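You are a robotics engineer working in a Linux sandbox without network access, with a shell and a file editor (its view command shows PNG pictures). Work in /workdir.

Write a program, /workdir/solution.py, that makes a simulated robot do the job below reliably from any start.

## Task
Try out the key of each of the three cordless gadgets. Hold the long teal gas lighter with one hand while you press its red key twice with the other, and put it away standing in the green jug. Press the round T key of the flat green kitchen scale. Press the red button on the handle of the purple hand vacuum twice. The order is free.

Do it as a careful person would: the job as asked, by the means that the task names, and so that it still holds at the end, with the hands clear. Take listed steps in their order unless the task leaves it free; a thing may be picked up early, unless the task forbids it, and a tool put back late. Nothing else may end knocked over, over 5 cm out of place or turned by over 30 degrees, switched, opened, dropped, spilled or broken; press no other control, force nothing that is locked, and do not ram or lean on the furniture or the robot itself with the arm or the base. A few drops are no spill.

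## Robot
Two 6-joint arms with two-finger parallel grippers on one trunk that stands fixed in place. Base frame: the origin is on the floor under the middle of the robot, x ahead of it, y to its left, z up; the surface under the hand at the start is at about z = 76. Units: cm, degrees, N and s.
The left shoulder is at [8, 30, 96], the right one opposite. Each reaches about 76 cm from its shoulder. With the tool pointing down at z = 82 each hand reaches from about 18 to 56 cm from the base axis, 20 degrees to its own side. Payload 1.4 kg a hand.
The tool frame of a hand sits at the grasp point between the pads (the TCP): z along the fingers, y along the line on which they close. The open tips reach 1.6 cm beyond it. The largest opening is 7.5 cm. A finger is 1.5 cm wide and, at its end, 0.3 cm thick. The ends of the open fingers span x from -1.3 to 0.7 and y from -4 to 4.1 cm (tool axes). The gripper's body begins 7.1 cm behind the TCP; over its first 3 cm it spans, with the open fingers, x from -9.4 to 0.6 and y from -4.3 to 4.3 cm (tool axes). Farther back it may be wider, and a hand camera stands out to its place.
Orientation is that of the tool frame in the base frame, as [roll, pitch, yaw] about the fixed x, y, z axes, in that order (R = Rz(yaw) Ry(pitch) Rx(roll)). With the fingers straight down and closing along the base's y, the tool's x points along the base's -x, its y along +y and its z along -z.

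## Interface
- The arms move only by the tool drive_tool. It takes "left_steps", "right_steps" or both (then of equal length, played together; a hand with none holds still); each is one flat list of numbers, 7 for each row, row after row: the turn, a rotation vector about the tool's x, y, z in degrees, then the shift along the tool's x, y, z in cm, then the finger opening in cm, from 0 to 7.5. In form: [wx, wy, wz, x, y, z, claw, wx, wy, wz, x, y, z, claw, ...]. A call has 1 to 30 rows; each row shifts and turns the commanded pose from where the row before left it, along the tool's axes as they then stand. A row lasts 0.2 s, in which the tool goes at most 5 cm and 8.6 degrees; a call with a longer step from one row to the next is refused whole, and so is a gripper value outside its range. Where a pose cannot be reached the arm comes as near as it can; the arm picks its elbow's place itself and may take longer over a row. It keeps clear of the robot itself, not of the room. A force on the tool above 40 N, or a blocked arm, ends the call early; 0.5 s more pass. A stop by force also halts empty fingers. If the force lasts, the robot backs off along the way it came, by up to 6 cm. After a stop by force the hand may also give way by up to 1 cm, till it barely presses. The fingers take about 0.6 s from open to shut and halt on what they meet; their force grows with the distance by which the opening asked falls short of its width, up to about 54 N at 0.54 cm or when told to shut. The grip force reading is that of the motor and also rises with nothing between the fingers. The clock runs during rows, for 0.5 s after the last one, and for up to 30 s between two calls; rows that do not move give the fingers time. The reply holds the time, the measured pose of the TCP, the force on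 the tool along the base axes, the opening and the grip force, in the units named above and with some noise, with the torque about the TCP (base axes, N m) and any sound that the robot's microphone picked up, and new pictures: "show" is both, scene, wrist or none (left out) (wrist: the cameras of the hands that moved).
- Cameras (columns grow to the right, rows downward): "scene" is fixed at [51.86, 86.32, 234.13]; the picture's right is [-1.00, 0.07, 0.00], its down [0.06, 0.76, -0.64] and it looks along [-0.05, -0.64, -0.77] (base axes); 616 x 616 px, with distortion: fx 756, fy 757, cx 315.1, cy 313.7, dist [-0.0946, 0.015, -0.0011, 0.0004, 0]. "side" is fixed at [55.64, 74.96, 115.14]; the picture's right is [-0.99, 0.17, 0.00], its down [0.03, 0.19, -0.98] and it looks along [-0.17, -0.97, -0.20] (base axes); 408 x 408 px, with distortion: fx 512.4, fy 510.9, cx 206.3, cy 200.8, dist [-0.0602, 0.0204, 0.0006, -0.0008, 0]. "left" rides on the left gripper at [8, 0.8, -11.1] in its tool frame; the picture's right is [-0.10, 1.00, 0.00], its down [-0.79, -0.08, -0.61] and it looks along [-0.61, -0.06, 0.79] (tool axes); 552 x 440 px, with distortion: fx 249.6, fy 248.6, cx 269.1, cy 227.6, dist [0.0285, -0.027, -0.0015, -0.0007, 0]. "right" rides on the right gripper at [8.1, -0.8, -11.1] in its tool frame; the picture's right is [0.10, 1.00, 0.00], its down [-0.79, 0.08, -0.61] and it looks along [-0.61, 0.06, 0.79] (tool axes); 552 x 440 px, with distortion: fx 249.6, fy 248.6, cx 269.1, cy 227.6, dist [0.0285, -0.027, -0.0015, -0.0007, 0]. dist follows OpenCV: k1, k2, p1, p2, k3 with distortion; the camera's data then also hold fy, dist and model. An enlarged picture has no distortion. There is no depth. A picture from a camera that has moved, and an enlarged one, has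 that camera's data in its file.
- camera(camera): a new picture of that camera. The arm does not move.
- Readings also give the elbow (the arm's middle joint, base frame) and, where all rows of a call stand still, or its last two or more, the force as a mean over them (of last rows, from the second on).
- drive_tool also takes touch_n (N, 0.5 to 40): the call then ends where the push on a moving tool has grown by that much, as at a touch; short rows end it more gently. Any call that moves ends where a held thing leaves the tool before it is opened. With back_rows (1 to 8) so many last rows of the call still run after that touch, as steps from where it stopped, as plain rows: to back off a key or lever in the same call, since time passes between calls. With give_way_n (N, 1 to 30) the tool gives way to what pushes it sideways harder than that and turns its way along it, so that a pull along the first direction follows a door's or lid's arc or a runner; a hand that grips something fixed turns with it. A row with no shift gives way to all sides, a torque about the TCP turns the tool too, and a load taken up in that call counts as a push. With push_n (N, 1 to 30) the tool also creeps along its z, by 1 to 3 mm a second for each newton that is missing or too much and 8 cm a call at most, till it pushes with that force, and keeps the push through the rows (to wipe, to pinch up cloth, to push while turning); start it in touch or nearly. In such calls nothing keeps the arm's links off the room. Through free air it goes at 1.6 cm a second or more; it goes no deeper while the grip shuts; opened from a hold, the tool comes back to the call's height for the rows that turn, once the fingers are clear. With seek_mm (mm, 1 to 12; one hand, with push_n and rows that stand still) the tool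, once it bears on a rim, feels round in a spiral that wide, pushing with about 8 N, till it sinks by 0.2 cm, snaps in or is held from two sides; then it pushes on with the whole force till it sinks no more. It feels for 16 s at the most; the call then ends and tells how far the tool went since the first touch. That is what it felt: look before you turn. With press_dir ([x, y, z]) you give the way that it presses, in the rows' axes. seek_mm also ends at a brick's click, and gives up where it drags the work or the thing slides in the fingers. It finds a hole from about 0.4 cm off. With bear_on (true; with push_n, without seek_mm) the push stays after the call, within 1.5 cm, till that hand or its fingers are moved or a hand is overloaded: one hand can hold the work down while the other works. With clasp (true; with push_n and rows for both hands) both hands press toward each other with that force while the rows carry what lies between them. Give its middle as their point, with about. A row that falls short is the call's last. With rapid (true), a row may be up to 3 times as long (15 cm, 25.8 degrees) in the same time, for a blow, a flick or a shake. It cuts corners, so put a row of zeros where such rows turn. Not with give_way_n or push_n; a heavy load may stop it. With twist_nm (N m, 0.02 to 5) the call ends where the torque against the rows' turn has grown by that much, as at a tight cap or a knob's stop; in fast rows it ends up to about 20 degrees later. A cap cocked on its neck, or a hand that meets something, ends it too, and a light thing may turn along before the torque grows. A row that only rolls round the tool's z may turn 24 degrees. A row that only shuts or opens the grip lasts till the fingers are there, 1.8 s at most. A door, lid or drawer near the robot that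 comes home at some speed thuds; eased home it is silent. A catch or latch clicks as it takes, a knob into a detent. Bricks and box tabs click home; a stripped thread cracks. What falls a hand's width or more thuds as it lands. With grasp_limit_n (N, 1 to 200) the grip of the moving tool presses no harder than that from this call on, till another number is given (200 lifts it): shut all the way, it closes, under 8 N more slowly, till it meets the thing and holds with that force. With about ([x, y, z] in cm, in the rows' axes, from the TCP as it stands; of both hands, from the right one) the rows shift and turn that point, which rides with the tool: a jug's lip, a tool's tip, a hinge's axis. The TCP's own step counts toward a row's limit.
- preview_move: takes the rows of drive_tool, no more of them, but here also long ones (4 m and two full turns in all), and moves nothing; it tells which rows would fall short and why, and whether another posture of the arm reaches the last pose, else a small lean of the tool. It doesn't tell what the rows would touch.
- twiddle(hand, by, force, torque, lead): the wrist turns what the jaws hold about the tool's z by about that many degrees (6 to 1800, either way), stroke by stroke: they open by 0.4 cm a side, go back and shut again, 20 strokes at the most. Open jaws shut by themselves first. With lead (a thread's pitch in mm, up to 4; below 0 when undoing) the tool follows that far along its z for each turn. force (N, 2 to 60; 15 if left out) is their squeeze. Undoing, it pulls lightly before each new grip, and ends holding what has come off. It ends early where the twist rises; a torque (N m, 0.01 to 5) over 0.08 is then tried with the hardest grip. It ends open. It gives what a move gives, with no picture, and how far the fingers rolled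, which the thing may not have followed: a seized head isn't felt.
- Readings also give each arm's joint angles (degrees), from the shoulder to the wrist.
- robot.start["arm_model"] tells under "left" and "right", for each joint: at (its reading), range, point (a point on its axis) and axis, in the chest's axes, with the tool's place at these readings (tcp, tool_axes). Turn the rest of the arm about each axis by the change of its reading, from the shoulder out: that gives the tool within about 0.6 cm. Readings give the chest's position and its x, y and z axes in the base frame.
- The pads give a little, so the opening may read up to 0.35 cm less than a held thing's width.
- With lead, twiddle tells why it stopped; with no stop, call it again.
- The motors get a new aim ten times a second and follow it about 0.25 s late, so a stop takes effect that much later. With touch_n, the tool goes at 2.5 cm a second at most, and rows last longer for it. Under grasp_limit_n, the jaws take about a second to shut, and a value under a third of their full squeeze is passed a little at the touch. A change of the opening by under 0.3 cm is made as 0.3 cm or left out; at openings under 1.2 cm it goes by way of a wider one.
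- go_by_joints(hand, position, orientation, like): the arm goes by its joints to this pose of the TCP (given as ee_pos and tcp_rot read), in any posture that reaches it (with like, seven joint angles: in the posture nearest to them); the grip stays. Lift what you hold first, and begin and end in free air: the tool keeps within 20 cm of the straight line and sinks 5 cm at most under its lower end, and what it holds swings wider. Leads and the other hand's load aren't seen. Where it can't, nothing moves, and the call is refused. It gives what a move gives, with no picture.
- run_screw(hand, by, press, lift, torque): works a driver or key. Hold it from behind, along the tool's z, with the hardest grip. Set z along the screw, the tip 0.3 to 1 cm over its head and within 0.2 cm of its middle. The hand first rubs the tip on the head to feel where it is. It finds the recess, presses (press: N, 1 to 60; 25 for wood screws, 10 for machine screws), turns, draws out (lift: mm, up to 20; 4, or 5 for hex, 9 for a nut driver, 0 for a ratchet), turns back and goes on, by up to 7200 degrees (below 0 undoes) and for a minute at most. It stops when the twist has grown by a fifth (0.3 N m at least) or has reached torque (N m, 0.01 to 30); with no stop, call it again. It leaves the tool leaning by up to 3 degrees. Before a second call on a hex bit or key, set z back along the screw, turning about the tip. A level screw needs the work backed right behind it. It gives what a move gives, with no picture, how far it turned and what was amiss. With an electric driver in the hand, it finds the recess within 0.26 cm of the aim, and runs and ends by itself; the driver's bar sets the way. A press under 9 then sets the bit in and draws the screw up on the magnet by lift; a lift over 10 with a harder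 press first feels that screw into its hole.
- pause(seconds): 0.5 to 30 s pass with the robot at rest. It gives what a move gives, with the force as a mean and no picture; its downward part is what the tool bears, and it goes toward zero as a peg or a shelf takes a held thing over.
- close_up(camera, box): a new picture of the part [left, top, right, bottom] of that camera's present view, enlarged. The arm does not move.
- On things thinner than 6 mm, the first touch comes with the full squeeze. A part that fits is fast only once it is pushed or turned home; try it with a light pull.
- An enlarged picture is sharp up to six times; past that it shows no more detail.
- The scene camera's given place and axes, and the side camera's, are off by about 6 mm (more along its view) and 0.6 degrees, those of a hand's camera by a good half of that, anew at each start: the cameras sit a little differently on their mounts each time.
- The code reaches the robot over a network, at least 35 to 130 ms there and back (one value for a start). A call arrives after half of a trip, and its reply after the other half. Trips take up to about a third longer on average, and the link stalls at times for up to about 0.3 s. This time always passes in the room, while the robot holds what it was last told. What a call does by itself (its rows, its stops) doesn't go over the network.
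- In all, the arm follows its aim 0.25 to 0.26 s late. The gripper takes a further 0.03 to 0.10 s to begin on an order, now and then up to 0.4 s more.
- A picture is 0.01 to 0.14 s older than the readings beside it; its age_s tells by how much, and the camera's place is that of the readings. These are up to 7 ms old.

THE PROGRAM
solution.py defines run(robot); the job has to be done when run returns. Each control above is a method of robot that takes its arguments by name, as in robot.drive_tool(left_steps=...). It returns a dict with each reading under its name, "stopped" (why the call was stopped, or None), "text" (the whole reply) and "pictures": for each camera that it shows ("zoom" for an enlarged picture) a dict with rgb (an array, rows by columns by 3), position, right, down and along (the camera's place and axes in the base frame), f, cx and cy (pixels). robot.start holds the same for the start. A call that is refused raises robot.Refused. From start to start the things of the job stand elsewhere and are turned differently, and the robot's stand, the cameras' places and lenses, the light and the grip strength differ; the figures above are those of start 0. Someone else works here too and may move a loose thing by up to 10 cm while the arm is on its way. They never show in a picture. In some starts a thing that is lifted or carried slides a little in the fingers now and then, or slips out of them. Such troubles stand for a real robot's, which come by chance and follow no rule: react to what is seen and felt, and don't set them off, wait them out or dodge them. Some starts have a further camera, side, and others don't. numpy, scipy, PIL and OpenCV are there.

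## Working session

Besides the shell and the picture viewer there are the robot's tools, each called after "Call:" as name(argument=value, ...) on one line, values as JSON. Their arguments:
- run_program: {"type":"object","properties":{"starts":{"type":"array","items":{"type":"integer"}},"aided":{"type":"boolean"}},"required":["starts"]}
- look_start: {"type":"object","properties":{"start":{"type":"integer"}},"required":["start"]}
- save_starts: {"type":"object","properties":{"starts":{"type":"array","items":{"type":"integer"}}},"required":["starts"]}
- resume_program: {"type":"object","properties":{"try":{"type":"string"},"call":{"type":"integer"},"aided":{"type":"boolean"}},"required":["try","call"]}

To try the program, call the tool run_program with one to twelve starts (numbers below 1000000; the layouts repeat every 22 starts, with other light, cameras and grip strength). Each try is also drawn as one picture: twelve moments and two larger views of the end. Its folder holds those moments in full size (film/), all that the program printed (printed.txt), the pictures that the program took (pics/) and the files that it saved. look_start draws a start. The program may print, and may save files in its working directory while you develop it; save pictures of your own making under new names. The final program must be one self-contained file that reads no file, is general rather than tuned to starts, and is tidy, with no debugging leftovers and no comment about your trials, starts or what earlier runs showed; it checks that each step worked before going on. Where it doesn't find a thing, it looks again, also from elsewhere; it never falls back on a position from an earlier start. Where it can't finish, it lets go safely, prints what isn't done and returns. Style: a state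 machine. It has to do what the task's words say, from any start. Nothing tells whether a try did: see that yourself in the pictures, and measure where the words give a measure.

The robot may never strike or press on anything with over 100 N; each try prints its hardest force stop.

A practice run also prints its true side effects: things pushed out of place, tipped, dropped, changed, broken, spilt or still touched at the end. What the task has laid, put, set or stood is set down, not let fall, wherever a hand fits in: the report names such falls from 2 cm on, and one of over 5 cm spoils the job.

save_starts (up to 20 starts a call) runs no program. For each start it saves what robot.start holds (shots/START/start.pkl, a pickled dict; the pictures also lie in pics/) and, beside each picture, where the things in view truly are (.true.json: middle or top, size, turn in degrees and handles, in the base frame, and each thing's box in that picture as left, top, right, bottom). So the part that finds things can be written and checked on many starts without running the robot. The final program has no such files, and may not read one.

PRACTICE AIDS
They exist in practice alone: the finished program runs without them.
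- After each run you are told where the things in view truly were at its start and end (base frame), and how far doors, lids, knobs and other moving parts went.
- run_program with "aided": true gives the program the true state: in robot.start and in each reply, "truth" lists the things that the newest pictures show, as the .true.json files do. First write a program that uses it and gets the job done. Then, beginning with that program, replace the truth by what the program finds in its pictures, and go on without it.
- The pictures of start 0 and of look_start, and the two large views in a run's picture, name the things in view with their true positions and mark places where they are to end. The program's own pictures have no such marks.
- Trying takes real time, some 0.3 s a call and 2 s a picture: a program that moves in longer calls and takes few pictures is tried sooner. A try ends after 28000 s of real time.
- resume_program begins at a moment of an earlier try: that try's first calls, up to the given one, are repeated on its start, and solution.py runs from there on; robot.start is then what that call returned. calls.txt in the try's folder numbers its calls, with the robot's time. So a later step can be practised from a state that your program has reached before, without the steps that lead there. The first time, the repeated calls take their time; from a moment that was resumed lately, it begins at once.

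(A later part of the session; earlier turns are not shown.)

```bash
cd /workdir; ls; ls dev dev/src runs | head -100; wc -l dev/src/*.py; cat dev/src/a_geom.py dev/src/b_arm.py
```

```text
dev
pics
runs
shots
solution.py
start0
dev:
S.py
ba.py
ba11.pkl
ba21.pkl
ba8.pkl
e1.py
e2.py
e3.py
e4.py
err0.py
fitm.py
harness.py
ik1.py
ik2.py
ik3.py
lay.py
lib0.py
m1.png
m2.png
meas.py
mk.py
mont.py
runs
shots
sim.py
sph.py
src
stiff.py
summ.py
t1.py
t10.py
t11.py
t12.py
t13.py
t2.py
t3.py
t4.py
t5.py
t6.py
t7.py
t8.py
t9.py
tcal.py
v.py
x1.py

dev/src:
a_geom.py
b_arm.py
c_view.py
d_things.py
e_rig.py
f_job.py

runs:
003_start6
004_start4
005_start4
006_start11
006_start21
006_start8
007_start0
007_start10
007_start14
007_start27
007_start3
007_start31
   90 dev/src/a_geom.py
   93 dev/src/b_arm.py
  178 dev/src/c_view.py
  156 dev/src/d_things.py
  137 dev/src/e_rig.py
  441 dev/src/f_job.py
 1095 total
"""Try the keys of a hand vacuum, a kitchen scale and a gas lighter, and stand the lighter in a jug.

Lengths are in cm, angles in degrees and forces in N, all in the base frame unless said otherwise.
"""
import itertools
from collections import namedtuple

import cv2
import numpy as np
from scipy.optimize import least_squares
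from scipy.spatial.transform import Rotation

UP = np.array([0.0, 0.0, 1.0])
HANDS = ("left", "right")


class Setback(Exception):
    """A step did not work out; the state machine decides how to go on."""


# ---------------------------------------------------------------- geometry

def unit(v):
    v = np.asarray(v, float)
    return v / np.linalg.norm(v, axis=-1, keepdims=True)


def length(v):
    return np.linalg.norm(v, axis=-1)


def rot(vector):
    return Rotation.from_rotvec(np.asarray(vector, float), degrees=True).as_matrix()


def rotvec(matrix):
    return Rotation.from_matrix(matrix).as_rotvec(degrees=True)


def heading(angle):
    return np.array([np.cos(np.radians(angle)), np.sin(np.radians(angle)), 0.0])


def bearing(v):
    return np.degrees(np.arctan2(v[1], v[0]))


def frame(z, x):
    """The axes whose z is given and whose x lies nearest to the given x."""
    z = unit(z)
    x = unit(x - np.dot(x, z) * z)
    return np.column_stack([x, np.cross(z, x), z])


def leaning(toward, tilt, roll=0.0):
    """Tool axes with the fingers tilted from straight down toward a bearing, then rolled."""
    return rot([0, 0, toward]) @ rot([0, 180 - tilt, 0]) @ rot([0, 0, roll])


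def in_sight(eye, points, middles, radii):
    """Which of the points can be seen from the eye past the balls."""
    lines, middles = points - eye, middles - eye
    nearest = unit(lines) @ middles.T
    along = np.clip(nearest, 0, length(lines)[:, None] - 0.5)
    return ((middles ** 2).sum(1) - 2 * along * nearest + along ** 2 > radii ** 2).all(1)


class Pose(namedtuple("Pose", "p R")):
    """A place and its axes."""

    def at(self, local):
        return self.p + np.asarray(local, float) @ self.R.T

    def local(self, points):
        return (points - self.p) @ self.R

    def __matmul__(self, other):
        return Pose(self.at(other.p), self.R @ other.R)

    def inverse(self):
        return Pose(-self.p @ self.R, self.R.T)

    def shifted(self, by):
        return Pose(self.p + by, self.R)

    def nudged(self, step):
        """Shifted by step[:3] and turned by step[3:], both along its own axes."""
        return self @ Pose(np.asarray(step[:3], float), rot(step[3:]))


# ---------------------------------------------------------------- arms

JOINTS = [0, 1, 3, 4, 5, 6]                          # the readings that belong to real joints
STIFFNESS = np.array([80, 80, 80, 10, 10, 10]) * 100.0   # N cm / rad
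FRICTION = np.array([0.3, 0.6, 0.5, 0.4, 0.4, 0.35])     # how far the joints trail their command
PLAY = np.array([0.15, 0, 0, 0, 0.12, 0])                # backlash of the joints that bear no weight
FINGERTIP = np.array([0.0, 0.0, 1.55])                   # middle of the shut fingers' end, tool axes
# Balls (x, y, z, radius) that cover the hand, in tool axes; a finger's y counts from its pad.
FINGER_BALLS = np.array([[0, 0.15, 1.0, 0.6], [-0.7, 0.4, -0.5, 1.2], [-0.6, 0.7, -2.6, 1.3],
                         [-3, 0.8, -2.5, 1.3], [-5.5, 0.8, -4.2, 1.3], [-8, 0.8, -4.8, 1.3]])
HAND_BALLS = np.array([[x, y, -6.8, 2.3] for x in (-1.6, -4.4, -7.2) for y in (-3, 0, 3)]
                      + [[-4.4, 0, z, 3.3] for z in (-10, -13.5, -17)]
                      + [[x, 0, -12.6, 1.2] for x in (1, 3.2, 5.4)] + [[-8, 0, -10, 1.9], [8.6, 0, -12.3, 2.4]])


class Arm:
    """Kinematics of one arm, with the calibration that turns its readings into true poses."""

    def __init__(self, start, hand):
        model = start["arm_model"][hand]
        chest = Pose(np.array(start["chest position"]), np.array(start["chest axes"]).T)
        self.hand = hand
        self.side = 1 if hand == "left" else -1
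        self.home = np.array(model["at"])[JOINTS]
        self.low, self.high = np.array(model["range"])[JOINTS].T
        self.points = chest.at(model["point"])[JOINTS]
        self.axes = unit(np.array(model["axis"])[JOINTS] @ chest.R.T)
        self.skews = np.cross(np.eye(3), self.axes[:, None])
        self.tool = chest @ Pose(np.array(model["tcp"]), rot(rotvec(np.array(model["tool_axes"]).T)))
        self.shoulder = self.points[1]
        self.offset, self.shift, self.mount = np.zeros(6), np.zeros(3), np.zeros(6)
        self.q = self.read_q = self.aim = self.home      # posture, as read, as commanded
        self.gap = self.asked_gap = min(7.5, start[hand + "_finger_gap"])
        self.load = np.zeros((0, 4))                     # balls that cover what the hand holds

    def note(self, reply):
        if self.hand + "_joint angles" in reply:
            self.read_q = np.array(reply[self.hand + "_joint angles"])[JOINTS]
            self.q = np.clip(self.q, self.read_q - PLAY, self.read_q + PLAY)
            self.gap = reply[self.hand + "_finger_gap"]

    def chain(self, q, true=True):
        """Tool place and axes, joint places and joint axes for one posture or a stack of them."""
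        angles = np.radians(q + true * self.offset - self.home)[..., None, None]
        turns = np.eye(3) + np.sin(angles) * self.skews + (1 - np.cos(angles)) * (self.skews @ self.skews)
        R, t = np.broadcast_to(np.eye(3), turns.shape[:-3] + (3, 3)), true * self.shift
        places, axes = [], []
        for j, point in enumerate(self.points):
            places.append(R @ point + t)
            axes.append(R @ self.axes[j])
            R = R @ turns[..., j, :, :]
            t = places[-1] - R @ point
        return R @ self.tool.p + t, R @ self.tool.R, np.stack(places, -2), np.stack(axes, -2)

    def pose(self, q=None, true=True):
        return Pose(*self.chain(self.q if q is None else q, true)[:2])

    def solve(self, goal, seed=None, true=True, margin=4.0):
        """The posture that puts the tool at goal, clear of the joint limits, or None."""
        if seed is None:
            toward = bearing(goal.p - self.shoulder)
            roll = (leaning(toward, 30).T @ goal.R)[:, 0]
            seed = [-self.side * toward, 30, 80, 50, 90, -self.side * bearing(roll)]
        q = np.clip(seed, self.low + margin, self.high - margin)
        for _ in range(30):
            p, R, places, axes = self.chain(q, true)
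            error = np.r_[goal.p - p, 20 * cv2.Rodrigues(goal.R @ R.T)[0].ravel()]
            if length(error) < 0.01:
                return q
            J = np.vstack([np.cross(axes, p - places).T, 20 * axes.T])
            step = np.degrees(np.linalg.solve(J.T @ J + 0.3 * np.eye(6), J.T @ error))
            q = np.clip(q + step * min(1, 25 / np.abs(step).max()), self.low + margin, self.high - margin)
        return None

    def windup(self, point, force):
        """How far the joints have to be commanded past their place to exert force at point."""
        _, _, places, axes = self.chain(self.q)
        return np.degrees(np.cross(axes, point - places) @ force / STIFFNESS)

    def balls(self, q, loaded=True):
        """Middles and radii of balls that cover the forearm, the hand and its load."""
        p, R, places, axes = self.chain(q)
        finger = FINGER_BALLS + [0, self.asked_gap / 2, 0, 0]
        hand = np.vstack([finger, finger * [1, -1, 1, 1], HAND_BALLS] + [self.load] * loaded)
        elbow, wrist, crossing = (places[..., j, None, :] for j in (2, 3, 4))
        motor = axes[..., 4, None, :] * self.side
        crossing = crossing + ((wrist - crossing) * motor).sum(-1, keepdims=True) * motor
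        forearm = wrist + np.linspace(0, 1, 6)[:, None] * (elbow - wrist)
        middles = [p[..., None, :] + hand[:, :3] @ np.swapaxes(R, -1, -2), forearm,
                   crossing + 5 * motor, crossing + 7 * motor, (crossing + wrist) / 2 + 2 * motor]
        return np.concatenate(middles, -2), np.r_[hand[:, 3], [4.0] * 6, [3.6] * 3]
```

```bash
cd /workdir; cat dev/src/c_view.py dev/src/d_things.py
```

```text
# ---------------------------------------------------------------- pictures and calibration

class View:
    """One picture of a hand camera."""

    def __init__(self, picture, arm, arms):
        self.rgb, self.patches = picture["rgb"], {}
        self.arm, self.q, self.postures = arm, arm.q, {a: a.q for a in arms}
        axes = np.array([picture["right"], picture["down"], picture["along"]]).T
        self.mount = arm.pose(arm.read_q, False).inverse() @ Pose(np.array(picture["position"]), rot(rotvec(axes)))
        self.f = picture["f"]
        self.lens = np.array([[self.f, 0, picture["cx"]], [0, picture.get("fy", self.f), picture["cy"]], [0, 0, 1]])
        self.dist = np.array(picture.get("dist", np.zeros(5)), float)
        self.size = np.array(self.rgb.shape[1::-1])
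        self.place()

    def place(self):
        """Work out where the camera and the arms truly were, by the present calibration."""
        self.camera = self.arm.pose(self.q) @ self.mount.nudged(self.arm.mount)
        middles, radii = (np.concatenate(part) for part in zip(*[a.balls(q, False) for a, q in self.postures.items()]))
        ahead = self.camera.local(middles)[:, 2] > radii + 2
        self.in_the_way = middles[ahead], radii[ahead]

    def sees(self, points):
        """Which of the points lie in the picture with no part of the arms before them."""
        pixels = self.pixels(points)
        inside = ((pixels > 3) & (pixels < self.size - 4)).all(1) & (self.camera.local(points)[:, 2] > 3)
        return inside & in_sight(self.camera.p, points, *self.in_the_way)

    def pixels(self, points):
        local = self.camera.local(points)
        x, y = np.moveaxis(local[..., :2] / np.maximum(local[..., 2:], 1e-3), -1, 0)
        k1, k2, p1, p2, k3 = self.dist
        rr = np.minimum(x * x + y * y, 2.2)
        gain = 1 + rr * (k1 + rr * (k2 + rr * k3)) + 2 * (p1 * y + p2 * x)
        return np.stack([x * gain + p2 * rr, y * gain + p1 * rr], -1) * np.diag(self.lens)[:2] + self.lens[:2, 2]

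    def rays(self, pixels):
        """Unit directions of the pixels in the camera's own axes."""
        flat = cv2.undistortPoints(np.array(pixels, float).reshape(-1, 1, 2), self.lens, self.dist)[:, 0]
        return unit(np.c_[flat, np.ones(len(flat))])

    def on_level(self, pixels, z):
        """Where the pixels' rays meet the level z."""
        rays = self.rays(pixels) @ self.camera.R.T
        return self.camera.p + rays * (z - self.camera.p[2]) / np.minimum(rays[:, 2:], -1e-3)


GRIPPER_IN_PICTURE = np.array([[0.07, 1], [0.07, 0.68], [0.35, 0.39], [0.41, 0.39], [0.4, 0.67], [0.56, 0.67],
                               [0.55, 0.39], [0.62, 0.39], [0.9, 0.68], [0.9, 1]])
# A finger's end as its camera sees it, from the apex round; y counts from the pad.
FINGER_OUTLINE = np.array([[0.55, 0.2, 1.55], [0.55, 0.32, 1.55], [0.7, 0.55, -0.83], [0.7, 0.99, -2.28],
                           [-1.45, 0, 0.3], [-0.3, 0.04, 1.55], [0.55, 0.08, 1.55]])
# Likely sizes of an arm's errors: joint offsets, camera shift, camera turn, base shift.
ARM_SPREAD = np.r_[0.5, 0.5, 0.5, 3.0, 3.0, 3.0, 0.25, 0.25, 0.7, [0.35] * 3, [0.1] * 3]
VIEW_SPREAD = np.r_[[0.05] * 3, [0.08] * 3]


def texture(view, level):
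    """Spots of texture as (rays, descriptors): those of the picture, and those of its plan view of the level."""
    sift = cv2.SIFT_create(1200, contrastThreshold=0.012)
    grey = cv2.cvtColor(view.rgb, cv2.COLOR_RGB2GRAY)
    room = cv2.fillPoly(np.full_like(grey, 255), [np.int32(GRIPPER_IN_PICTURE * view.size)], 0)
    grid = np.stack(np.meshgrid(np.arange(0, 45, 1 / 7), np.arange(-40, 40, 1 / 7), [level]), -1)[:, :, 0]
    grid[..., :2] += view.camera.p[:2]
    plan = view.pixels(grid).astype(np.float32)
    flat = [cv2.remap(image, plan, None, cv2.INTER_LINEAR) for image in (grey, room)]
    found = []
    for image, mask in ((grey, room), flat):
        spots, codes = sift.detectAndCompute(image, cv2.erode(mask, np.ones((7, 7))))
        pixels = np.array([spot.pt for spot in spots], np.float32).reshape(-1, 1, 2)
        if len(spots) > 20:
            pixels = pixels if image is grey else view.pixels(grid[0, 0] + np.c_[pixels[:, 0] / 7, np.zeros(len(spots))])
        found.append((view.rays(pixels), codes) if len(spots) > 20 else None)
    return found


def ray_miss(base, a, b):
    """The angle (rad) by which two rays from the ends of base fail to meet."""
    return (base * np.cross(a, b)).sum(-1) / np.hypot(length(np.cross(base, a)), length(np.cross(base, b)))


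def match_features(views, level):
    """Spots of texture that two views share: the views' indices and the two rays of each."""
    features, matcher, pairs = [texture(view, level) for view in views], cv2.BFMatcher(), []
    for (i, j), kind in itertools.product(itertools.combinations(range(len(views)), 2), (0, 1)):
        if features[i][kind] is None or features[j][kind] is None:
            continue
        (a, codes_a), (b, codes_b), one, two = features[i][kind], features[j][kind], views[i].camera, views[j].camera
        best = [m for m, second in matcher.knnMatch(codes_a, codes_b, k=2) if m.distance < 0.75 * second.distance]
        partner = {m.trainIdx: m.queryIdx for m in sorted(best, key=lambda m: -m.distance)}
        a, b = a[list(partner.values())], b[list(partner)]
        likely = np.abs(ray_miss(two.p - one.p, a @ one.R.T, b @ two.R.T)) < 0.1
        a, b = a[likely], b[likely]
        if len(a) >= 18:
            agree = cv2.findEssentialMat(a[:, :2] / a[:, 2:], b[:, :2] / b[:, 2:], np.eye(3), cv2.RANSAC, 0.999, 0.003)[1]
            keep = np.flatnonzero(agree)
            if len(keep) >= max(15, len(a) / 2):
                keep = keep[::1 + len(keep) // 50]
                pairs.append((np.full(len(keep), i), np.full(len(keep), j), a[keep], b[keep]))
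    if len(pairs) < len(views):
        raise Setback("the hand cameras see too little texture to calibrate the arms")
    return [np.concatenate(part) for part in zip(*pairs)]


def find_fingertips(views):
    """The apexes of a hand's open fingers in tool axes, and their rays in that hand's camera.

    The fingers stand still in the pictures, so they stay dark where all backgrounds are laid over each other.
    """
    view, arm, scale = views[0], views[0].arm, 3
    brightest = np.log(np.max([v.rgb.max(2) for v in views], 0) + np.float32(10))
    apexes, pixels = [], []
    for side in (-1, 1):
        outline = (FINGER_OUTLINE + [0, arm.gap / 2, 0]) * [1, side, 1]
        corners = view.pixels(arm.pose(view.q).at(outline))
        left, top = np.int32(corners[0]) - 40
        patch = cv2.resize(brightest[top:top + 90, left:left + 80], None, fx=scale, fy=scale)
        wedge = np.zeros((50 * scale, 40 * scale), np.float32)
        cv2.fillPoly(wedge, [np.int32(16 * scale * (corners - corners[0] + 20))], 1, shift=4)
        edges = cv2.GaussianBlur(wedge, (0, 0), 2.5 * scale) - cv2.GaussianBlur(wedge, (0, 0), 0.6 * scale)
        best = cv2.minMaxLoc(cv2.matchTemplate(patch, edges - edges.mean(), cv2.TM_CCORR))[3]
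        apexes.append(outline[0])
        pixels.append((np.array(best) + 0.5) / scale - 0.5 + 20 + [left, top])
    return np.array(apexes), view.rays(pixels)


def calibrate(arms, views):
    """Fit the arms' joint offsets and camera mounts; return points that lie on the worktop.

    The views have to agree on the room's texture, the worktop has to be level, and each camera has to see
    its own fingertips where they are.
    """
    level = arms[0].tool.p[2] - 12.0
    first, second, rays_a, rays_b = match_features(views, level)
    own = {arm: [k for k, view in enumerate(views) if view.arm is arm] for arm in arms}
    tips = {arm: find_fingertips([views[k] for k in own[arm]]) for arm in arms}
    count, f = len(arms) * len(ARM_SPREAD), views[0].f

    def errors(x, level):
        """In pixels: how the rays miss each other, the level and the fingertips. Also where they meet."""
        places, axes, at_tips = np.zeros((len(views), 3)), np.zeros((len(views), 3, 3)), []
        steps = x[count:-1].reshape(-1, 6) * VIEW_SPREAD
        for arm, values in zip(arms, x[:count].reshape(len(arms), -1) * ARM_SPREAD):
            arm.offset, arm.mount, arm.shift = values[:6], values[6:12], np.zeros(3)
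            arm.shift = arm.tool.p - arm.pose(arm.home).p + values[12:]
            mine = own[arm]
            camera = views[mine[0]].mount.nudged(arm.mount)
            p, R = arm.chain(np.array([views[k].q for k in mine]))[:2]
            places[mine], axes[mine] = p + R @ camera.p + steps[mine, :3], rot(steps[mine, 3:]) @ R @ camera.R
            at_tips.append(f * (unit(camera.local(tips[arm][0])) - tips[arm][1]).ravel())
        a, b = np.einsum("nij,nj->ni", axes[first], rays_a), np.einsum("nij,nj->ni", axes[second], rays_b)
        base, normal = places[second] - places[first], np.cross(a, b)
        reach = (np.cross(base, b) * normal).sum(1) / (normal * normal).sum(1)
        points = places[first] + reach[:, None] * a
        off_level = f * length(normal) * (points[:, 2] - level - x[-1]) / np.maximum(places[first, 2] - level, 5) / 2
        return np.r_[f * ray_miss(base, a, b), np.where(a[:, 2] < -0.3, off_level, 99), np.ravel(at_tips)], points

    x = np.zeros(count + 6 * len(views) + 1)
    for turn, tolerance in enumerate((20, 10, 5, 2.5, 1.2, 1.2, 0.8, 0.6, 0.4, 0.4, 0.4)):
        if turn == 5:
            heights = errors(x, level)[1][:, 2]
            levels = arms[0].tool.p[2] - np.arange(4, 25, 0.25)
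            level = levels[(np.abs(heights - levels[:, None]) < 0.75).sum(1).argmax()]
        error = errors(x, level)[0]
        J = np.array([errors(x + step, level)[0] - error for step in 1e-3 * np.eye(len(x))]).T / 1e-3
        weight = 1 / (tolerance ** 2 + error ** 2)
        weight[len(first):2 * len(first)] *= (turn >= 5) * (np.abs(error[len(first):2 * len(first)]) < 3 * tolerance)
        x -= np.linalg.solve((J.T * weight) @ J + np.eye(len(x)), (J.T * weight) @ error + x)
    error, points = errors(x, level)
    miss, flat = np.abs(error[:len(first)]), np.abs(points[:, 2] - level - x[-1]) < 0.25
    if np.median(miss) > 0.5 or flat.sum() < 50:
        raise Setback("the hand cameras' views do not agree")
    for view in views:
        view.place()
    return points[flat & (miss < 0.5)]


# ---------------------------------------------------------------- the things and how to find them

# Hue from and to (half degrees), saturation from and to, least brightness.
COLOURS = {"red": (-7, 8, 135, 255, 35), "teal": (76, 102, 55, 255, 22), "green": (34, 78, 45, 255, 28),
           "mint": (33, 85, 28, 100, 60), "purple": (130, 172, 45, 150, 35)}
AROUND = np.array([heading(a)[:2] for a in range(0, 360, 15)])


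def ring(radius, z):
    """Points round a level circle, as balls (x, y, z, radius) of no size."""
    return np.c_[AROUND * radius, np.full(len(AROUND), z), np.zeros(len(AROUND))]


def button(radius, height):
    return np.vstack([ring(radius, 0), ring(radius, -height)])


def block(xs, ys, zs, edge):
    """The corner balls of a block with rounded edges."""
    return np.array([[*corner, edge] for corner in itertools.product(*[(a + edge, b - edge) for a, b in (xs, ys, zs)])])


def slab(xs, ys, z, corner):
    """The edge points of a level face with rounded corners."""
    return np.vstack([ring(corner, z) + [x, y, 0, 0] for x in (xs[0] + corner, xs[1] - corner)
                      for y in (ys[0] + corner, ys[1] - corner)])


# Each thing's axes start at the middle of its key's top (the jug's: of its mouth), with z up.
# parts: the colour and the convex shape of its body and of its key. bulk: capsules (end, end, radius) round it.
# rests: the ways it can lie, as a roll about its x and the height of its origin over the worktop.
Thing = namedtuple("Thing", "name parts bulk rests")
LIGHTER = Thing("lighter",
                [("teal", block((-8.0, 3.0), (-1.2, 1.2), (-3.85, -0.9), 0.6)), ("red", button(0.82, 0.75))],
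                [((-6.6, 0, -2.3), (1.5, 0, -2.3), 1.7), ((3, 0, -2.3), (15.6, 0, -2.3), 0.5)],
                [(0, 3.8), (90, 1.2), (-90, 1.2)])
VACUUM = Thing("vacuum",
               [("purple", np.vstack([ring(radius, x)[:, [2, 0, 1, 3]] + [0, 0, -9.9, 0]
                                      for radius, x in ((4.7, 1.8), (5.2, -5), (4.6, -9), (3, -10.6))])),
                ("red", button(0.8, 0.75))],
               [((-6, 0, -9.5), (10, 0, -9.8), 5.6), ((10, 0, -10.5), (24, 0, -12), 4.4), ((-8, 0, -2), (1, 0, -2), 1.7)],
               [(0, 15.4)])
SCALE = Thing("scale", [("mint", slab((-1.8, 14.2), (-2.25, 10.25), -0.3, 2.2)), ("dark", button(0.92, 0.2))],
              [], [(0, 1.5)])
JUG = Thing("jug",
            [("green", np.vstack([ring(4.1, 0), ring(5.0, -6), ring(5.15, -10), ring(4.8, -13), ring(4.2, -15.8),
                                  [[9.3, 0, -2.5, 0.4], [9.3, 0, -8.6, 0.4]]]))],
            [((0, 0, -16), (0, 0, -4.5), 5.4)]
            + [(4 * heading(a) - 0.4 * UP, 4 * heading(a + 45) - 0.4 * UP, 0.6) for a in range(0, 360, 45)]
            + [((4, 0, -2.4), (9.3, 0, -2.4), 0.7), ((9.3, 0, -2.4), (9.3, 0, -9), 0.7)],
            [(0, 16.0)])
THINGS = (VACUUM, SCALE, LIGHTER, JUG)
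ON_WORKTOP = np.array([10, 10, 0.12, 0.3, 0.3, 60])      # how freely a fit may shift and turn a thing that lies


def colour_mask(hsv, colour):
    hue, saturation, value = np.moveaxis(hsv.astype(int), 2, 0)
    if colour == "dark":
        mint = colour_mask(hsv, "mint")
        return value < (0.6 * np.percentile(value[mint], 70) if mint.any() else 0)
    first, last, palest, fullest, darkest = COLOURS[colour]
    return ((hue - first) % 180 <= last - first) & (saturation >= palest) & (saturation <= fullest) & (value >= darkest)


def patches(view, colour):
    """The view's patches of a colour as (area, middle, border), the largest first."""
    if colour not in view.patches:
        hsv = cv2.cvtColor(cv2.GaussianBlur(view.rgb, (0, 0), 0.6 * np.sqrt(view.f / 250)), cv2.COLOR_RGB2HSV)
        mask = colour_mask(hsv, colour).astype(np.uint8)
        if colour != "dark":
            mask = cv2.morphologyEx(mask, cv2.MORPH_OPEN, np.ones((3, 3)))
        borders, nesting = cv2.findContours(mask, cv2.RETR_CCOMP, cv2.CHAIN_APPROX_NONE)
        found = [(cv2.contourArea(b), b[:, 0].mean(0), b[:, 0]) for k, b in enumerate(borders) if nesting[0, k, 3] < 0]
        view.patches[colour] = sorted([f for f in found if f[0] >= 10], key=lambda f: -f[0])
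    return view.patches[colour]


def outline(view, colour, points, slack):
    """Normals of planes through the camera that touch the colour's patch within slack of the points."""
    if view.camera.local(points)[:, 2].min() < 3:
        return None
    hull = cv2.convexHull(view.pixels(points).astype(np.float32))
    reach = slack * view.f / length(points.mean(0) - view.camera.p)
    most = 1.5 * cv2.contourArea(hull) + reach * cv2.arcLength(hull, True)
    near = [p for p in patches(view, colour) if p[0] < most and cv2.pointPolygonTest(hull, tuple(p[1]), True) > -reach]
    if not near:
        return None
    near = [p for p in near if p[0] > 0.06 * near[0][0]][:1 if colour in ("red", "dark") else 5]
    rays = view.rays(cv2.convexHull(np.vstack([p[2] for p in near])))
    extent = (rays[:, :2] / rays[:, 2:] @ AROUND.T).max(0) + 0.5 / view.f
    return unit(np.c_[AROUND, -extent]) @ view.camera.R.T


def fit(thing, views, guess, spread, slacks=(3.0, 1.2, 0.5)):
    """Move a thing's shapes from a guess till they touch its outlines in the views.

    Returns the pose, and for each part how many tangents agree with it and how many ought to.
    """
    pose = guess
    for slack in slacks:
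        outlines = [(k, view, balls, outline(view, colour, pose.at(balls[:, :3]), slack + balls[:, 3].max()))
                    for k, (colour, balls) in enumerate(thing.parts) for view in views]
        for tolerance in slack * np.array([0.5, 0.3, 0.2, 0.15]):
            curvature = np.diag(spread ** -2.0)
            slope = curvature @ np.r_[pose.p - guess.p, rotvec(pose.R @ guess.R.T)]
            agree = np.zeros((len(thing.parts), 2))
            for k, view, balls, normals in outlines:
                points = pose.at(balls[:, :3])
                if normals is None:
                    agree[k, 1] += len(AROUND) * view.sees(points).all()
                    continue
                beyond = normals @ (points - view.camera.p).T + balls[:, 3]
                touching = balls[beyond.argmax(1)]
                points, error = pose.at(touching[:, :3]) + normals * touching[:, 3:], beyond.max(1)
                shown, blur = view.sees(points), 0.8 * length(points - view.camera.p) / view.f
                if thing is JUG:                 # the far side of its rim shows no green
                    shown &= (touching[:, 2] < 0) | (touching[:, :2] @ unit(pose.local(view.camera.p)[:2]) > -0.5)
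                J = np.c_[normals, np.radians(np.cross(points - pose.p, normals))]
                weight = shown / (tolerance ** 2 + blur ** 2 + error ** 2)
                curvature, slope = curvature + (J.T * weight) @ J, slope + (J.T * weight) @ error
                agree[k] += (shown & (np.abs(error) < 0.2 + 0.03 * np.ptp(balls[:, 1]) + 1.5 * blur)).sum(), shown.sum()
            step = -np.linalg.solve(curvature, slope)
            pose = Pose(pose.p + step[:3], rot(step[3:]) @ pose.R)
    return pose, agree


def convincing(agree):
    """Whether the body's outline bears a fit out, and the key's does not speak against it."""
    return agree[0, 0] >= 10 and agree[:, 0].sum() >= 0.55 * agree[:, 1].sum()


def search(thing, views, counter):
    """The pose of a thing that rests on the worktop anywhere in the views, or None."""
    colour, body = thing.parts[0]
    middle, spots, best, best_score = body[:, :3].mean(0), [], None, 0
    for view in views:
        for area, centre, _ in patches(view, colour)[:3]:
            spot = view.on_level(centre, counter + thing.rests[0][1] + middle[2])[0]
            size = area * (length(spot - view.camera.p) / view.f) ** 2
            if size > 0.1 * np.sort(np.ptp(body[:, :3], axis=0))[1:].prod() and length(spot[:2]) < 100:
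                spots.append((area, spot, view))
    tried = []
    for _, spot, view in sorted(spots, key=lambda s: -s[0]):
        if any(length(spot - other) < 3 for other in tried) or len(tried) == 4:
            continue
        tried.append(spot)
        some = [view] + [v for v in views if v is not view and v.sees(spot[None])[0]][-4:]
        for (roll, height), yaw in itertools.product(thing.rests, range(0, 360, 45)):
            R = rot([0, 0, yaw]) @ rot([roll, 0, 0])
            pose, agree = fit(thing, some, Pose(np.r_[(spot - R @ middle)[:2], counter + height], R), ON_WORKTOP)
            score = (1.5 * agree[:, 0] - 0.5 * agree[:, 1]).sum()
            if convincing(agree) and score > best_score:
                best, best_score = pose, score
    return best
```

```bash
cd /workdir; cat dev/src/e_rig.py; cat dev/harness.py dev/mk.py dev/S.py dev/sim.py
```

```text
# ---------------------------------------------------------------- moving and looking

CAMERA = np.array([8.0, 0.0, -11.1])                     # a hand's camera, tool axes
CLEAR_SIGHT = unit([-0.25, 0.0, 1.0])                    # the middle of what it sees beyond the fingers


class Rig:
    """The robot's two arms: their motion, readings, sounds and pictures."""

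    def __init__(self, robot):
        self.robot = robot
        self.left, self.right = self.arms = [Arm(robot.start, hand) for hand in HANDS]
        self.clicks = 0
        self.counter = -np.inf           # height of the worktop
        self.obstacles = {}              # name: capsules (end, end, radius)

    def other(self, arm):
        return self.right if arm is self.left else self.left

    def note(self, reply):
        for arm in self.arms:
            arm.note(reply)
        self.clicks += sum(line.count("click") for line in reply["text"].splitlines() if line.startswith("heard"))
        return reply

    def drive(self, aims, pace=1.0, rest=1, **options):
        """Command the arms along straight lines in joint space. aims maps an arm to its posture."""
        def rows(arm, count):
            shares = (1 - np.cos(np.linspace(0, np.pi, count + 1)))[:, None] / 2
            p, R = arm.chain(arm.aim + shares * (aims[arm] - arm.aim), False)[:2]
            back = np.swapaxes(R[:-1], 1, 2)
            steps = np.c_[rotvec(back @ R[1:]), np.einsum("nij,nj->ni", back, np.diff(p, axis=0))]
            return np.c_[np.vstack([steps, np.zeros((rest, 6))]), np.full(count + rest, arm.asked_gap)]

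        for count in itertools.count(1):
            steps = {arm: rows(arm, count) for arm in aims}
            if all(length(s[:, :3]).max() <= 8.4 * pace and length(s[:, 3:6]).max() <= 4.5 * pace
                   for s in steps.values()):
                break
        for first in range(0, count + rest, 30):
            part = {arm.hand + "_steps": s[first:first + 30].ravel().tolist() for arm, s in steps.items()}
            reply = self.note(self.robot.drive_tool(**part, **options))
            if reply["stopped"] or "out of reach" in reply["text"]:
                for arm in aims:
                    arm.aim = arm.read_q
                raise Setback("a move ended early: %s" % (reply["stopped"] or "out of reach"))
        for arm in aims:
            arm.aim = aims[arm]

    def set_gap(self, arm, gap, **options):
        arm.asked_gap = gap
        self.drive({arm: arm.aim}, rest=3, **options)

    def clearance(self, arm, q, ignore=()):
        """The least room that the arm has to the worktop, the things on it and the other arm."""
        middles, radii = arm.balls(q)
        room = middles[..., 2] - self.counter - 0.2
        for name, capsules in self.obstacles.items():
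            for a, b, radius in capsules if name not in ignore else ():
                share = np.clip((middles - a) @ (b - a) / ((b - a) @ (b - a)), 0, 1)
                room = np.minimum(room, length(middles - a - share[..., None] * (b - a)) - radius - 1.2)
        if "arm" not in ignore:
            others, their_radii = self.other(arm).balls(self.other(arm).q)
            room = np.minimum(room, (length(middles[..., None, :] - others) - their_radii).min(-1) - 1.0)
        return (room - radii).min(-1)

    def route(self, arm, goal, start=None):
        """Postures that lead to goal, raising the arm at the shoulder on the way where that is needed."""
        start = arm.q if start is None else start
        least = min(1.0, self.clearance(arm, np.array([start, goal])).min() - 0.2)
        for lifts in sorted(itertools.product((0, 6, 12, 20, 30), repeat=2), key=sum):
            way = [start, start - lifts[0] * np.eye(6)[1], goal - lifts[1] * np.eye(6)[1], goal]
            if all(self.clearance(arm, np.linspace(a, b, 3 + int(np.abs(b - a).max() / 3))).min() >= least
                   for a, b in zip(way, way[1:])):
                return [q for q, lift in zip(way[1:], (*lifts, 1)) if lift]
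        return None

    def travel(self, arm, goal, pace=1.0):
        way = self.route(arm, goal)
        if way is None:
            raise Setback("no free way for the %s arm" % arm.hand)
        for q in way[:-1]:
            self.drive({arm: q}, pace, rest=0)
        self.drive({arm: goal + FRICTION * np.clip(goal - arm.q, -1, 1)}, pace)

    def steer(self, arm, goal, pace=0.4):
        """One short step to a pose, leading each joint by as much as it now trails."""
        q = arm.solve(goal, arm.q, margin=1.0)
        if q is None:
            raise Setback("the %s arm cannot reach a pose" % arm.hand)
        way, lead = q - arm.q, np.clip(arm.aim - arm.q, -3 * FRICTION, 3 * FRICTION)
        turned = (way * lead < 0) & (np.abs(way) > 0.12)
        self.drive({arm: q + np.where(turned, FRICTION * np.clip(way / 0.6, -1, 1), lead)}, pace)

    def settle(self, arm, goal, tolerance=0.15):
        for _ in range(5):
            if length(arm.pose().p - goal.p) > tolerance:
                self.steer(arm, goal)

    def free_posture(self, arm, goal, room=0.0, seed=None, ignore=()):
        """A posture for the pose that leaves so much room, or None."""
        q = arm.solve(goal, seed)
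        return q if q is not None and self.clearance(arm, q, ignore) >= room else None

    def vantage(self, arm, points, nearest=24, skip=0):
        """A posture from which the arm's camera has the points in plain sight, or None."""
        target, other = points.mean(0), self.other(arm)
        toward, found = bearing(target - arm.shoulder), []
        for distance, tilt, turn, roll in itertools.product(range(nearest, 80, 8), (25, 40, 55, 70), (0, 30, -30), (0, 70, -70)):
            R = leaning(toward + turn, tilt, roll)
            eye = target - distance * R @ CLEAR_SIGHT
            goal = Pose(eye - R @ CAMERA, R)
            if goal.p[2] < self.counter + 20 or not in_sight(eye, points, *other.balls(other.q, False)).all():
                continue
            q = self.free_posture(arm, goal, 2.0)
            if q is not None and all(length(eye - e) > 12 for e in found) and self.route(arm, q):
                found.append(eye)
                if len(found) > skip:
                    return q
        return None

    def look(self, arm):
        reply = self.note(self.robot.camera(camera=arm.hand))
        return View(reply["pictures"][arm.hand], arm, self.arms)

    def zoom(self, view, points, margin):
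        """An enlarged picture of the points, or the view itself if they fill too much of it."""
        pixels = view.pixels(np.atleast_2d(points))
        low, high = pixels.min(0) - margin, pixels.max(0) + margin
        half = view.size / 2 * max(((high - low) / view.size).max(), 0.2)
        if half[0] > 0.4 * view.size[0]:
            return view
        middle = np.clip((low + high) / 2, half, view.size - half)
        reply = self.robot.close_up(camera=view.arm.hand, box=[int(v) for v in np.r_[middle - half, middle + half]])
        return View(self.note(reply)["pictures"]["zoom"], view.arm, self.arms)


import pickle, time, traceback
np.set_printoptions(precision=2, suppress=True, linewidth=200)
LOG=[]; TR=[]
def tr(*a): TR.append('[%d] '%(len(LOG)-1)+' '.join(str(x) for x in a))
def strip(r):
    r=dict(r)
    if 'pictures' in r: r['pictures']={k:{a:b for a,b in p.items() if a!='rgb'} for k,p in r['pictures'].items()}
    return r
TRUTH={}
def see(r):
    t=r.get('truth') or []; t=t['things'] if isinstance(t,dict) else t
    for x in t: TRUTH[x['name']]=x
class Spy:
    def __init__(s,r): s.r=r; s.start=r.start; s.Refused=r.Refused; LOG.append(('start',{},strip(r.start),None)); see(r.start); s.rig=None
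    def __getattr__(s,n):
        f=getattr(s.r,n)
        def g(**k):
            r=f(**k); LOG.append((n,k,strip(r),None)); see(r); s.last=r
            ex=[l for l in r['text'].split('\n') if n=='drive_tool' and l and not l.startswith(('time','left_','right_','chest','left joints','right joints'))]
            if ex or r.get('stopped'): tr('  !',r.get('stopped'),ex)
            return r
        return g
_run=run
def run(robot):
    try: _run(Spy(robot))
    except BaseException: tr(traceback.format_exc()); print(traceback.format_exc()[-600:])
    finally:
        pickle.dump(LOG,open('log.pkl','wb')); open('trace.txt','w').write('\n'.join(TR)+'\n')
import glob,sys
def source(): return ''.join(open(f).read() for f in sorted(glob.glob('/workdir/dev/src/[a-y]_*.py')))
if __name__=='__main__':
    s=source()
    for f in sys.argv[1:]: s+='\n\n'+open('/workdir/dev/'+f).read()
    open('/workdir/solution.py','w').write(s.rstrip('\n')+'\n')
import sys,pickle,glob,json,time
sys.path.insert(0,'/workdir/dev')
import mk
open('/tmp/solsrc.py','w').write(mk.source())
__name__,_n="S",__name__
exec(compile(mk.source(),'/tmp/solsrc.py','exec'))
from mont import mont
np.set_printoptions(precision=2, suppress=True, linewidth=200)
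def load(i):
    s=pickle.load(open(f'/workdir/shots/{i}/start.pkl','rb')); T={}
    for f in glob.glob(f'/workdir/shots/{i}/pics/*.true.json'):
        for t in json.load(open(f))['things']: T.setdefault(t['name'],t)
    return s,T
def getlog(run):
    d=sorted(glob.glob(f'/workdir/runs/{run}'))[-1]; L=pickle.load(open(d+'/log.pkl','rb'))
    F={}
    for i,(n,k,r,_) in enumerate(L):
        for c,p in r.get('pictures',{}).items():
            if c not in F: F[c]=sorted(f for f in glob.glob(f'{d}/pics/*.png') if (('zoom' in f) if c=='zoom' else f.endswith(c+'.png') and 'zoom' not in f))
            p['rgb']=cv2.imread(F[c].pop(0))[...,::-1].copy()
    return L
class Replay:
    class Refused(Exception): pass
    def __init__(s,L): s.L=L; s.start=L[0][2]; s.i=0
    def __getattr__(s,n):
        def g(**k):
            s.i+=1
            if s.i>=len(s.L) or s.L[s.i][0]!=n: raise KeyboardInterrupt('replay diverged at %d'%s.i)
            return s.L[s.i][2]
        return g
def viewsof(L,arms,upto=None):
    V={}; q={}
    for i,(n,k,r,_) in enumerate(L[:upto]):
        for a in arms:
            a.note(r)
        for c,p in r.get('pictures',{}).items():
            h=k['camera'] if c=='zoom' else c
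            if h in HANDS and i: a=arms[HANDS.index(h)]; V[i]=View(p,a,arms)
    return V
def bgr(v): return v.rgb[...,::-1].copy()

def calibrated(run):
    "log, arms, views, counter; cached"
    import os
    L=getlog(run); arms=[Arm(L[0][2],h) for h in HANDS]; V=viewsof(L,arms); f='/tmp/cal_%s.pkl'%run
    if not os.path.exists(f): z=calibrate(arms,list(V.values())[:12]); pickle.dump((z,[(a.offset,a.mount,a.shift) for a in arms]),open(f,'wb'))
    z,c=pickle.load(open(f,'rb'))
    for a,x in zip(arms,c): a.offset,a.mount,a.shift=x
    for v in V.values(): v.place()
    return L,arms,V,np.median(z[:,2])
def runs(pre): return [(d.split('/')[-1],int(d.split('start')[1])) for d in sorted(glob.glob('/workdir/runs/'+pre+'*'))]

def truepose(T,thing):
    if thing is LIGHTER: return Pose(np.array(T['lighter trigger']['centre'])+[0,0,.4],rot([0,0,T['gas lighter']['yaw']]))
    if thing is VACUUM: return Pose(np.array(T['hand vacuum power button']['centre'])+[0,0,.2],rot([0,0,85]))
    if thing is SCALE: return Pose(np.array(T['kitchen scale tare button']['centre'])+[0,0,.1],rot([0,0,-5]))
    y=T['jug']['yaw']; return Pose(np.array(T['jug']['centre'])+8*UP+2.35*heading(y),rot([0,0,y+180]))
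def draw(v,thing,pose,im=None):
    im=bgr(v) if im is None else im
    for c,b in thing.parts:
        P=pose.at(b[:,:3])
        if v.camera.local(P)[:,2].min()<3: continue
        P=(P[:,None]+b[:,3,None,None]*(np.c_[AROUND,0*AROUND[:,0]]@v.camera.R.T)).reshape(-1,3)
        cv2.polylines(im,[cv2.convexHull(np.int32(np.clip(v.pixels(P),-3000,3000)*8))],True,(0,255,255),1,cv2.LINE_AA,3)
    return im
"kinematic dry run of the planners on true layouts"
from S import *
class Fake:
    Refused=KeyError
    def __init__(s,st): s.start=st
def mkjob(i):
    s,T=load(i); j=Job(Fake(s)); r=j.rig; r.counter=76
    for th in THINGS: j.remember(th,truepose(T,th))
    ex=T['kitchen scale']['centre'][0]-8.5; ys=np.random.RandomState(0).uniform(-60,20,600)
    j.worktop=np.c_[ex+(ys-5)*.087+np.random.RandomState(1).uniform(0.3,25,600),ys,76+0*ys]
    for a in r.arms: a.q=a.aim=np.r_[0,a.home[1:4],90,0]+RAISE
    return j,T
if __name__=='__main__':
  for i in map(int,sys.argv[1:]) if sys.argv[1:] else range(22):
    j,T=mkjob(i); r=j.rig; o=[]; t=time.time(); H=j.holder
    if i==0: print([[a.solve(j.survey_pose(p)) is not None for p in SURVEY[a.hand]] for a in r.arms])
    try:
        for th,a in((VACUUM,r.right),(SCALE,r.left)):
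            a.asked_gap=0; R,q=j.plan_poke(a,j.poses[th.name]); o.append('%s t%.0f r%s'%(th.name[0],np.degrees(np.arccos(-R[2,2])),len(r.route(a,q) or [])))
        H.asked_gap=5.5
        for k in range(2):
            g,q=j.plan_grip(j.poses['lighter'],WORKING_GRIPS+SHIFTING_GRIPS); o.append(g)
            P=j.grip_pose(j.poses['lighter'],g,0); j.hold(P.inverse()@j.poses['lighter']); H.q=q; H.asked_gap=2.4
            if g in WORKING_GRIPS: break
            l,goal,q=j.plan_laying(lambda l:j.plan_grip(l,WORKING_GRIPS[:1])[0] is not None); o.append('lay%s%.0f'%(l.p[:2].round(),bearing(l.R[:,0]))); j.hold(None); j.remember(LIGHTER,l); H.asked_gap=5.5
        sh,poke,q=j.plan_showing(); n=len(r.route(H,sh) or []); H.q=sh; c=j.carried(); o.append('show x%.0f yaw%.0f nx%.2f poke%s r%d,%d'%(c.p[0],bearing(c.R[:,0]),c.R[0,2],poke[:,2].round(1),n,len(r.route(r.left,q) or [])))
        plan,e=j.plan_stowing(); n=len(r.route(H,e) or []); H.q=e; o.append('stow %.0f %d r%d'%(plan[0]-bearing(j.poses['jug'].p-H.shoulder),plan[1],n))
        q=r.vantage(r.left,j.poses['jug'].at([[0,0,0],[0,0,-6],[0,0,20]]),nearest=40); o.append(None if q is None else r.left.pose(q).p.round())
    except Exception as e: o.append(repr(e))
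    print(i,*o,'%.0fs'%(time.time()-t))
```

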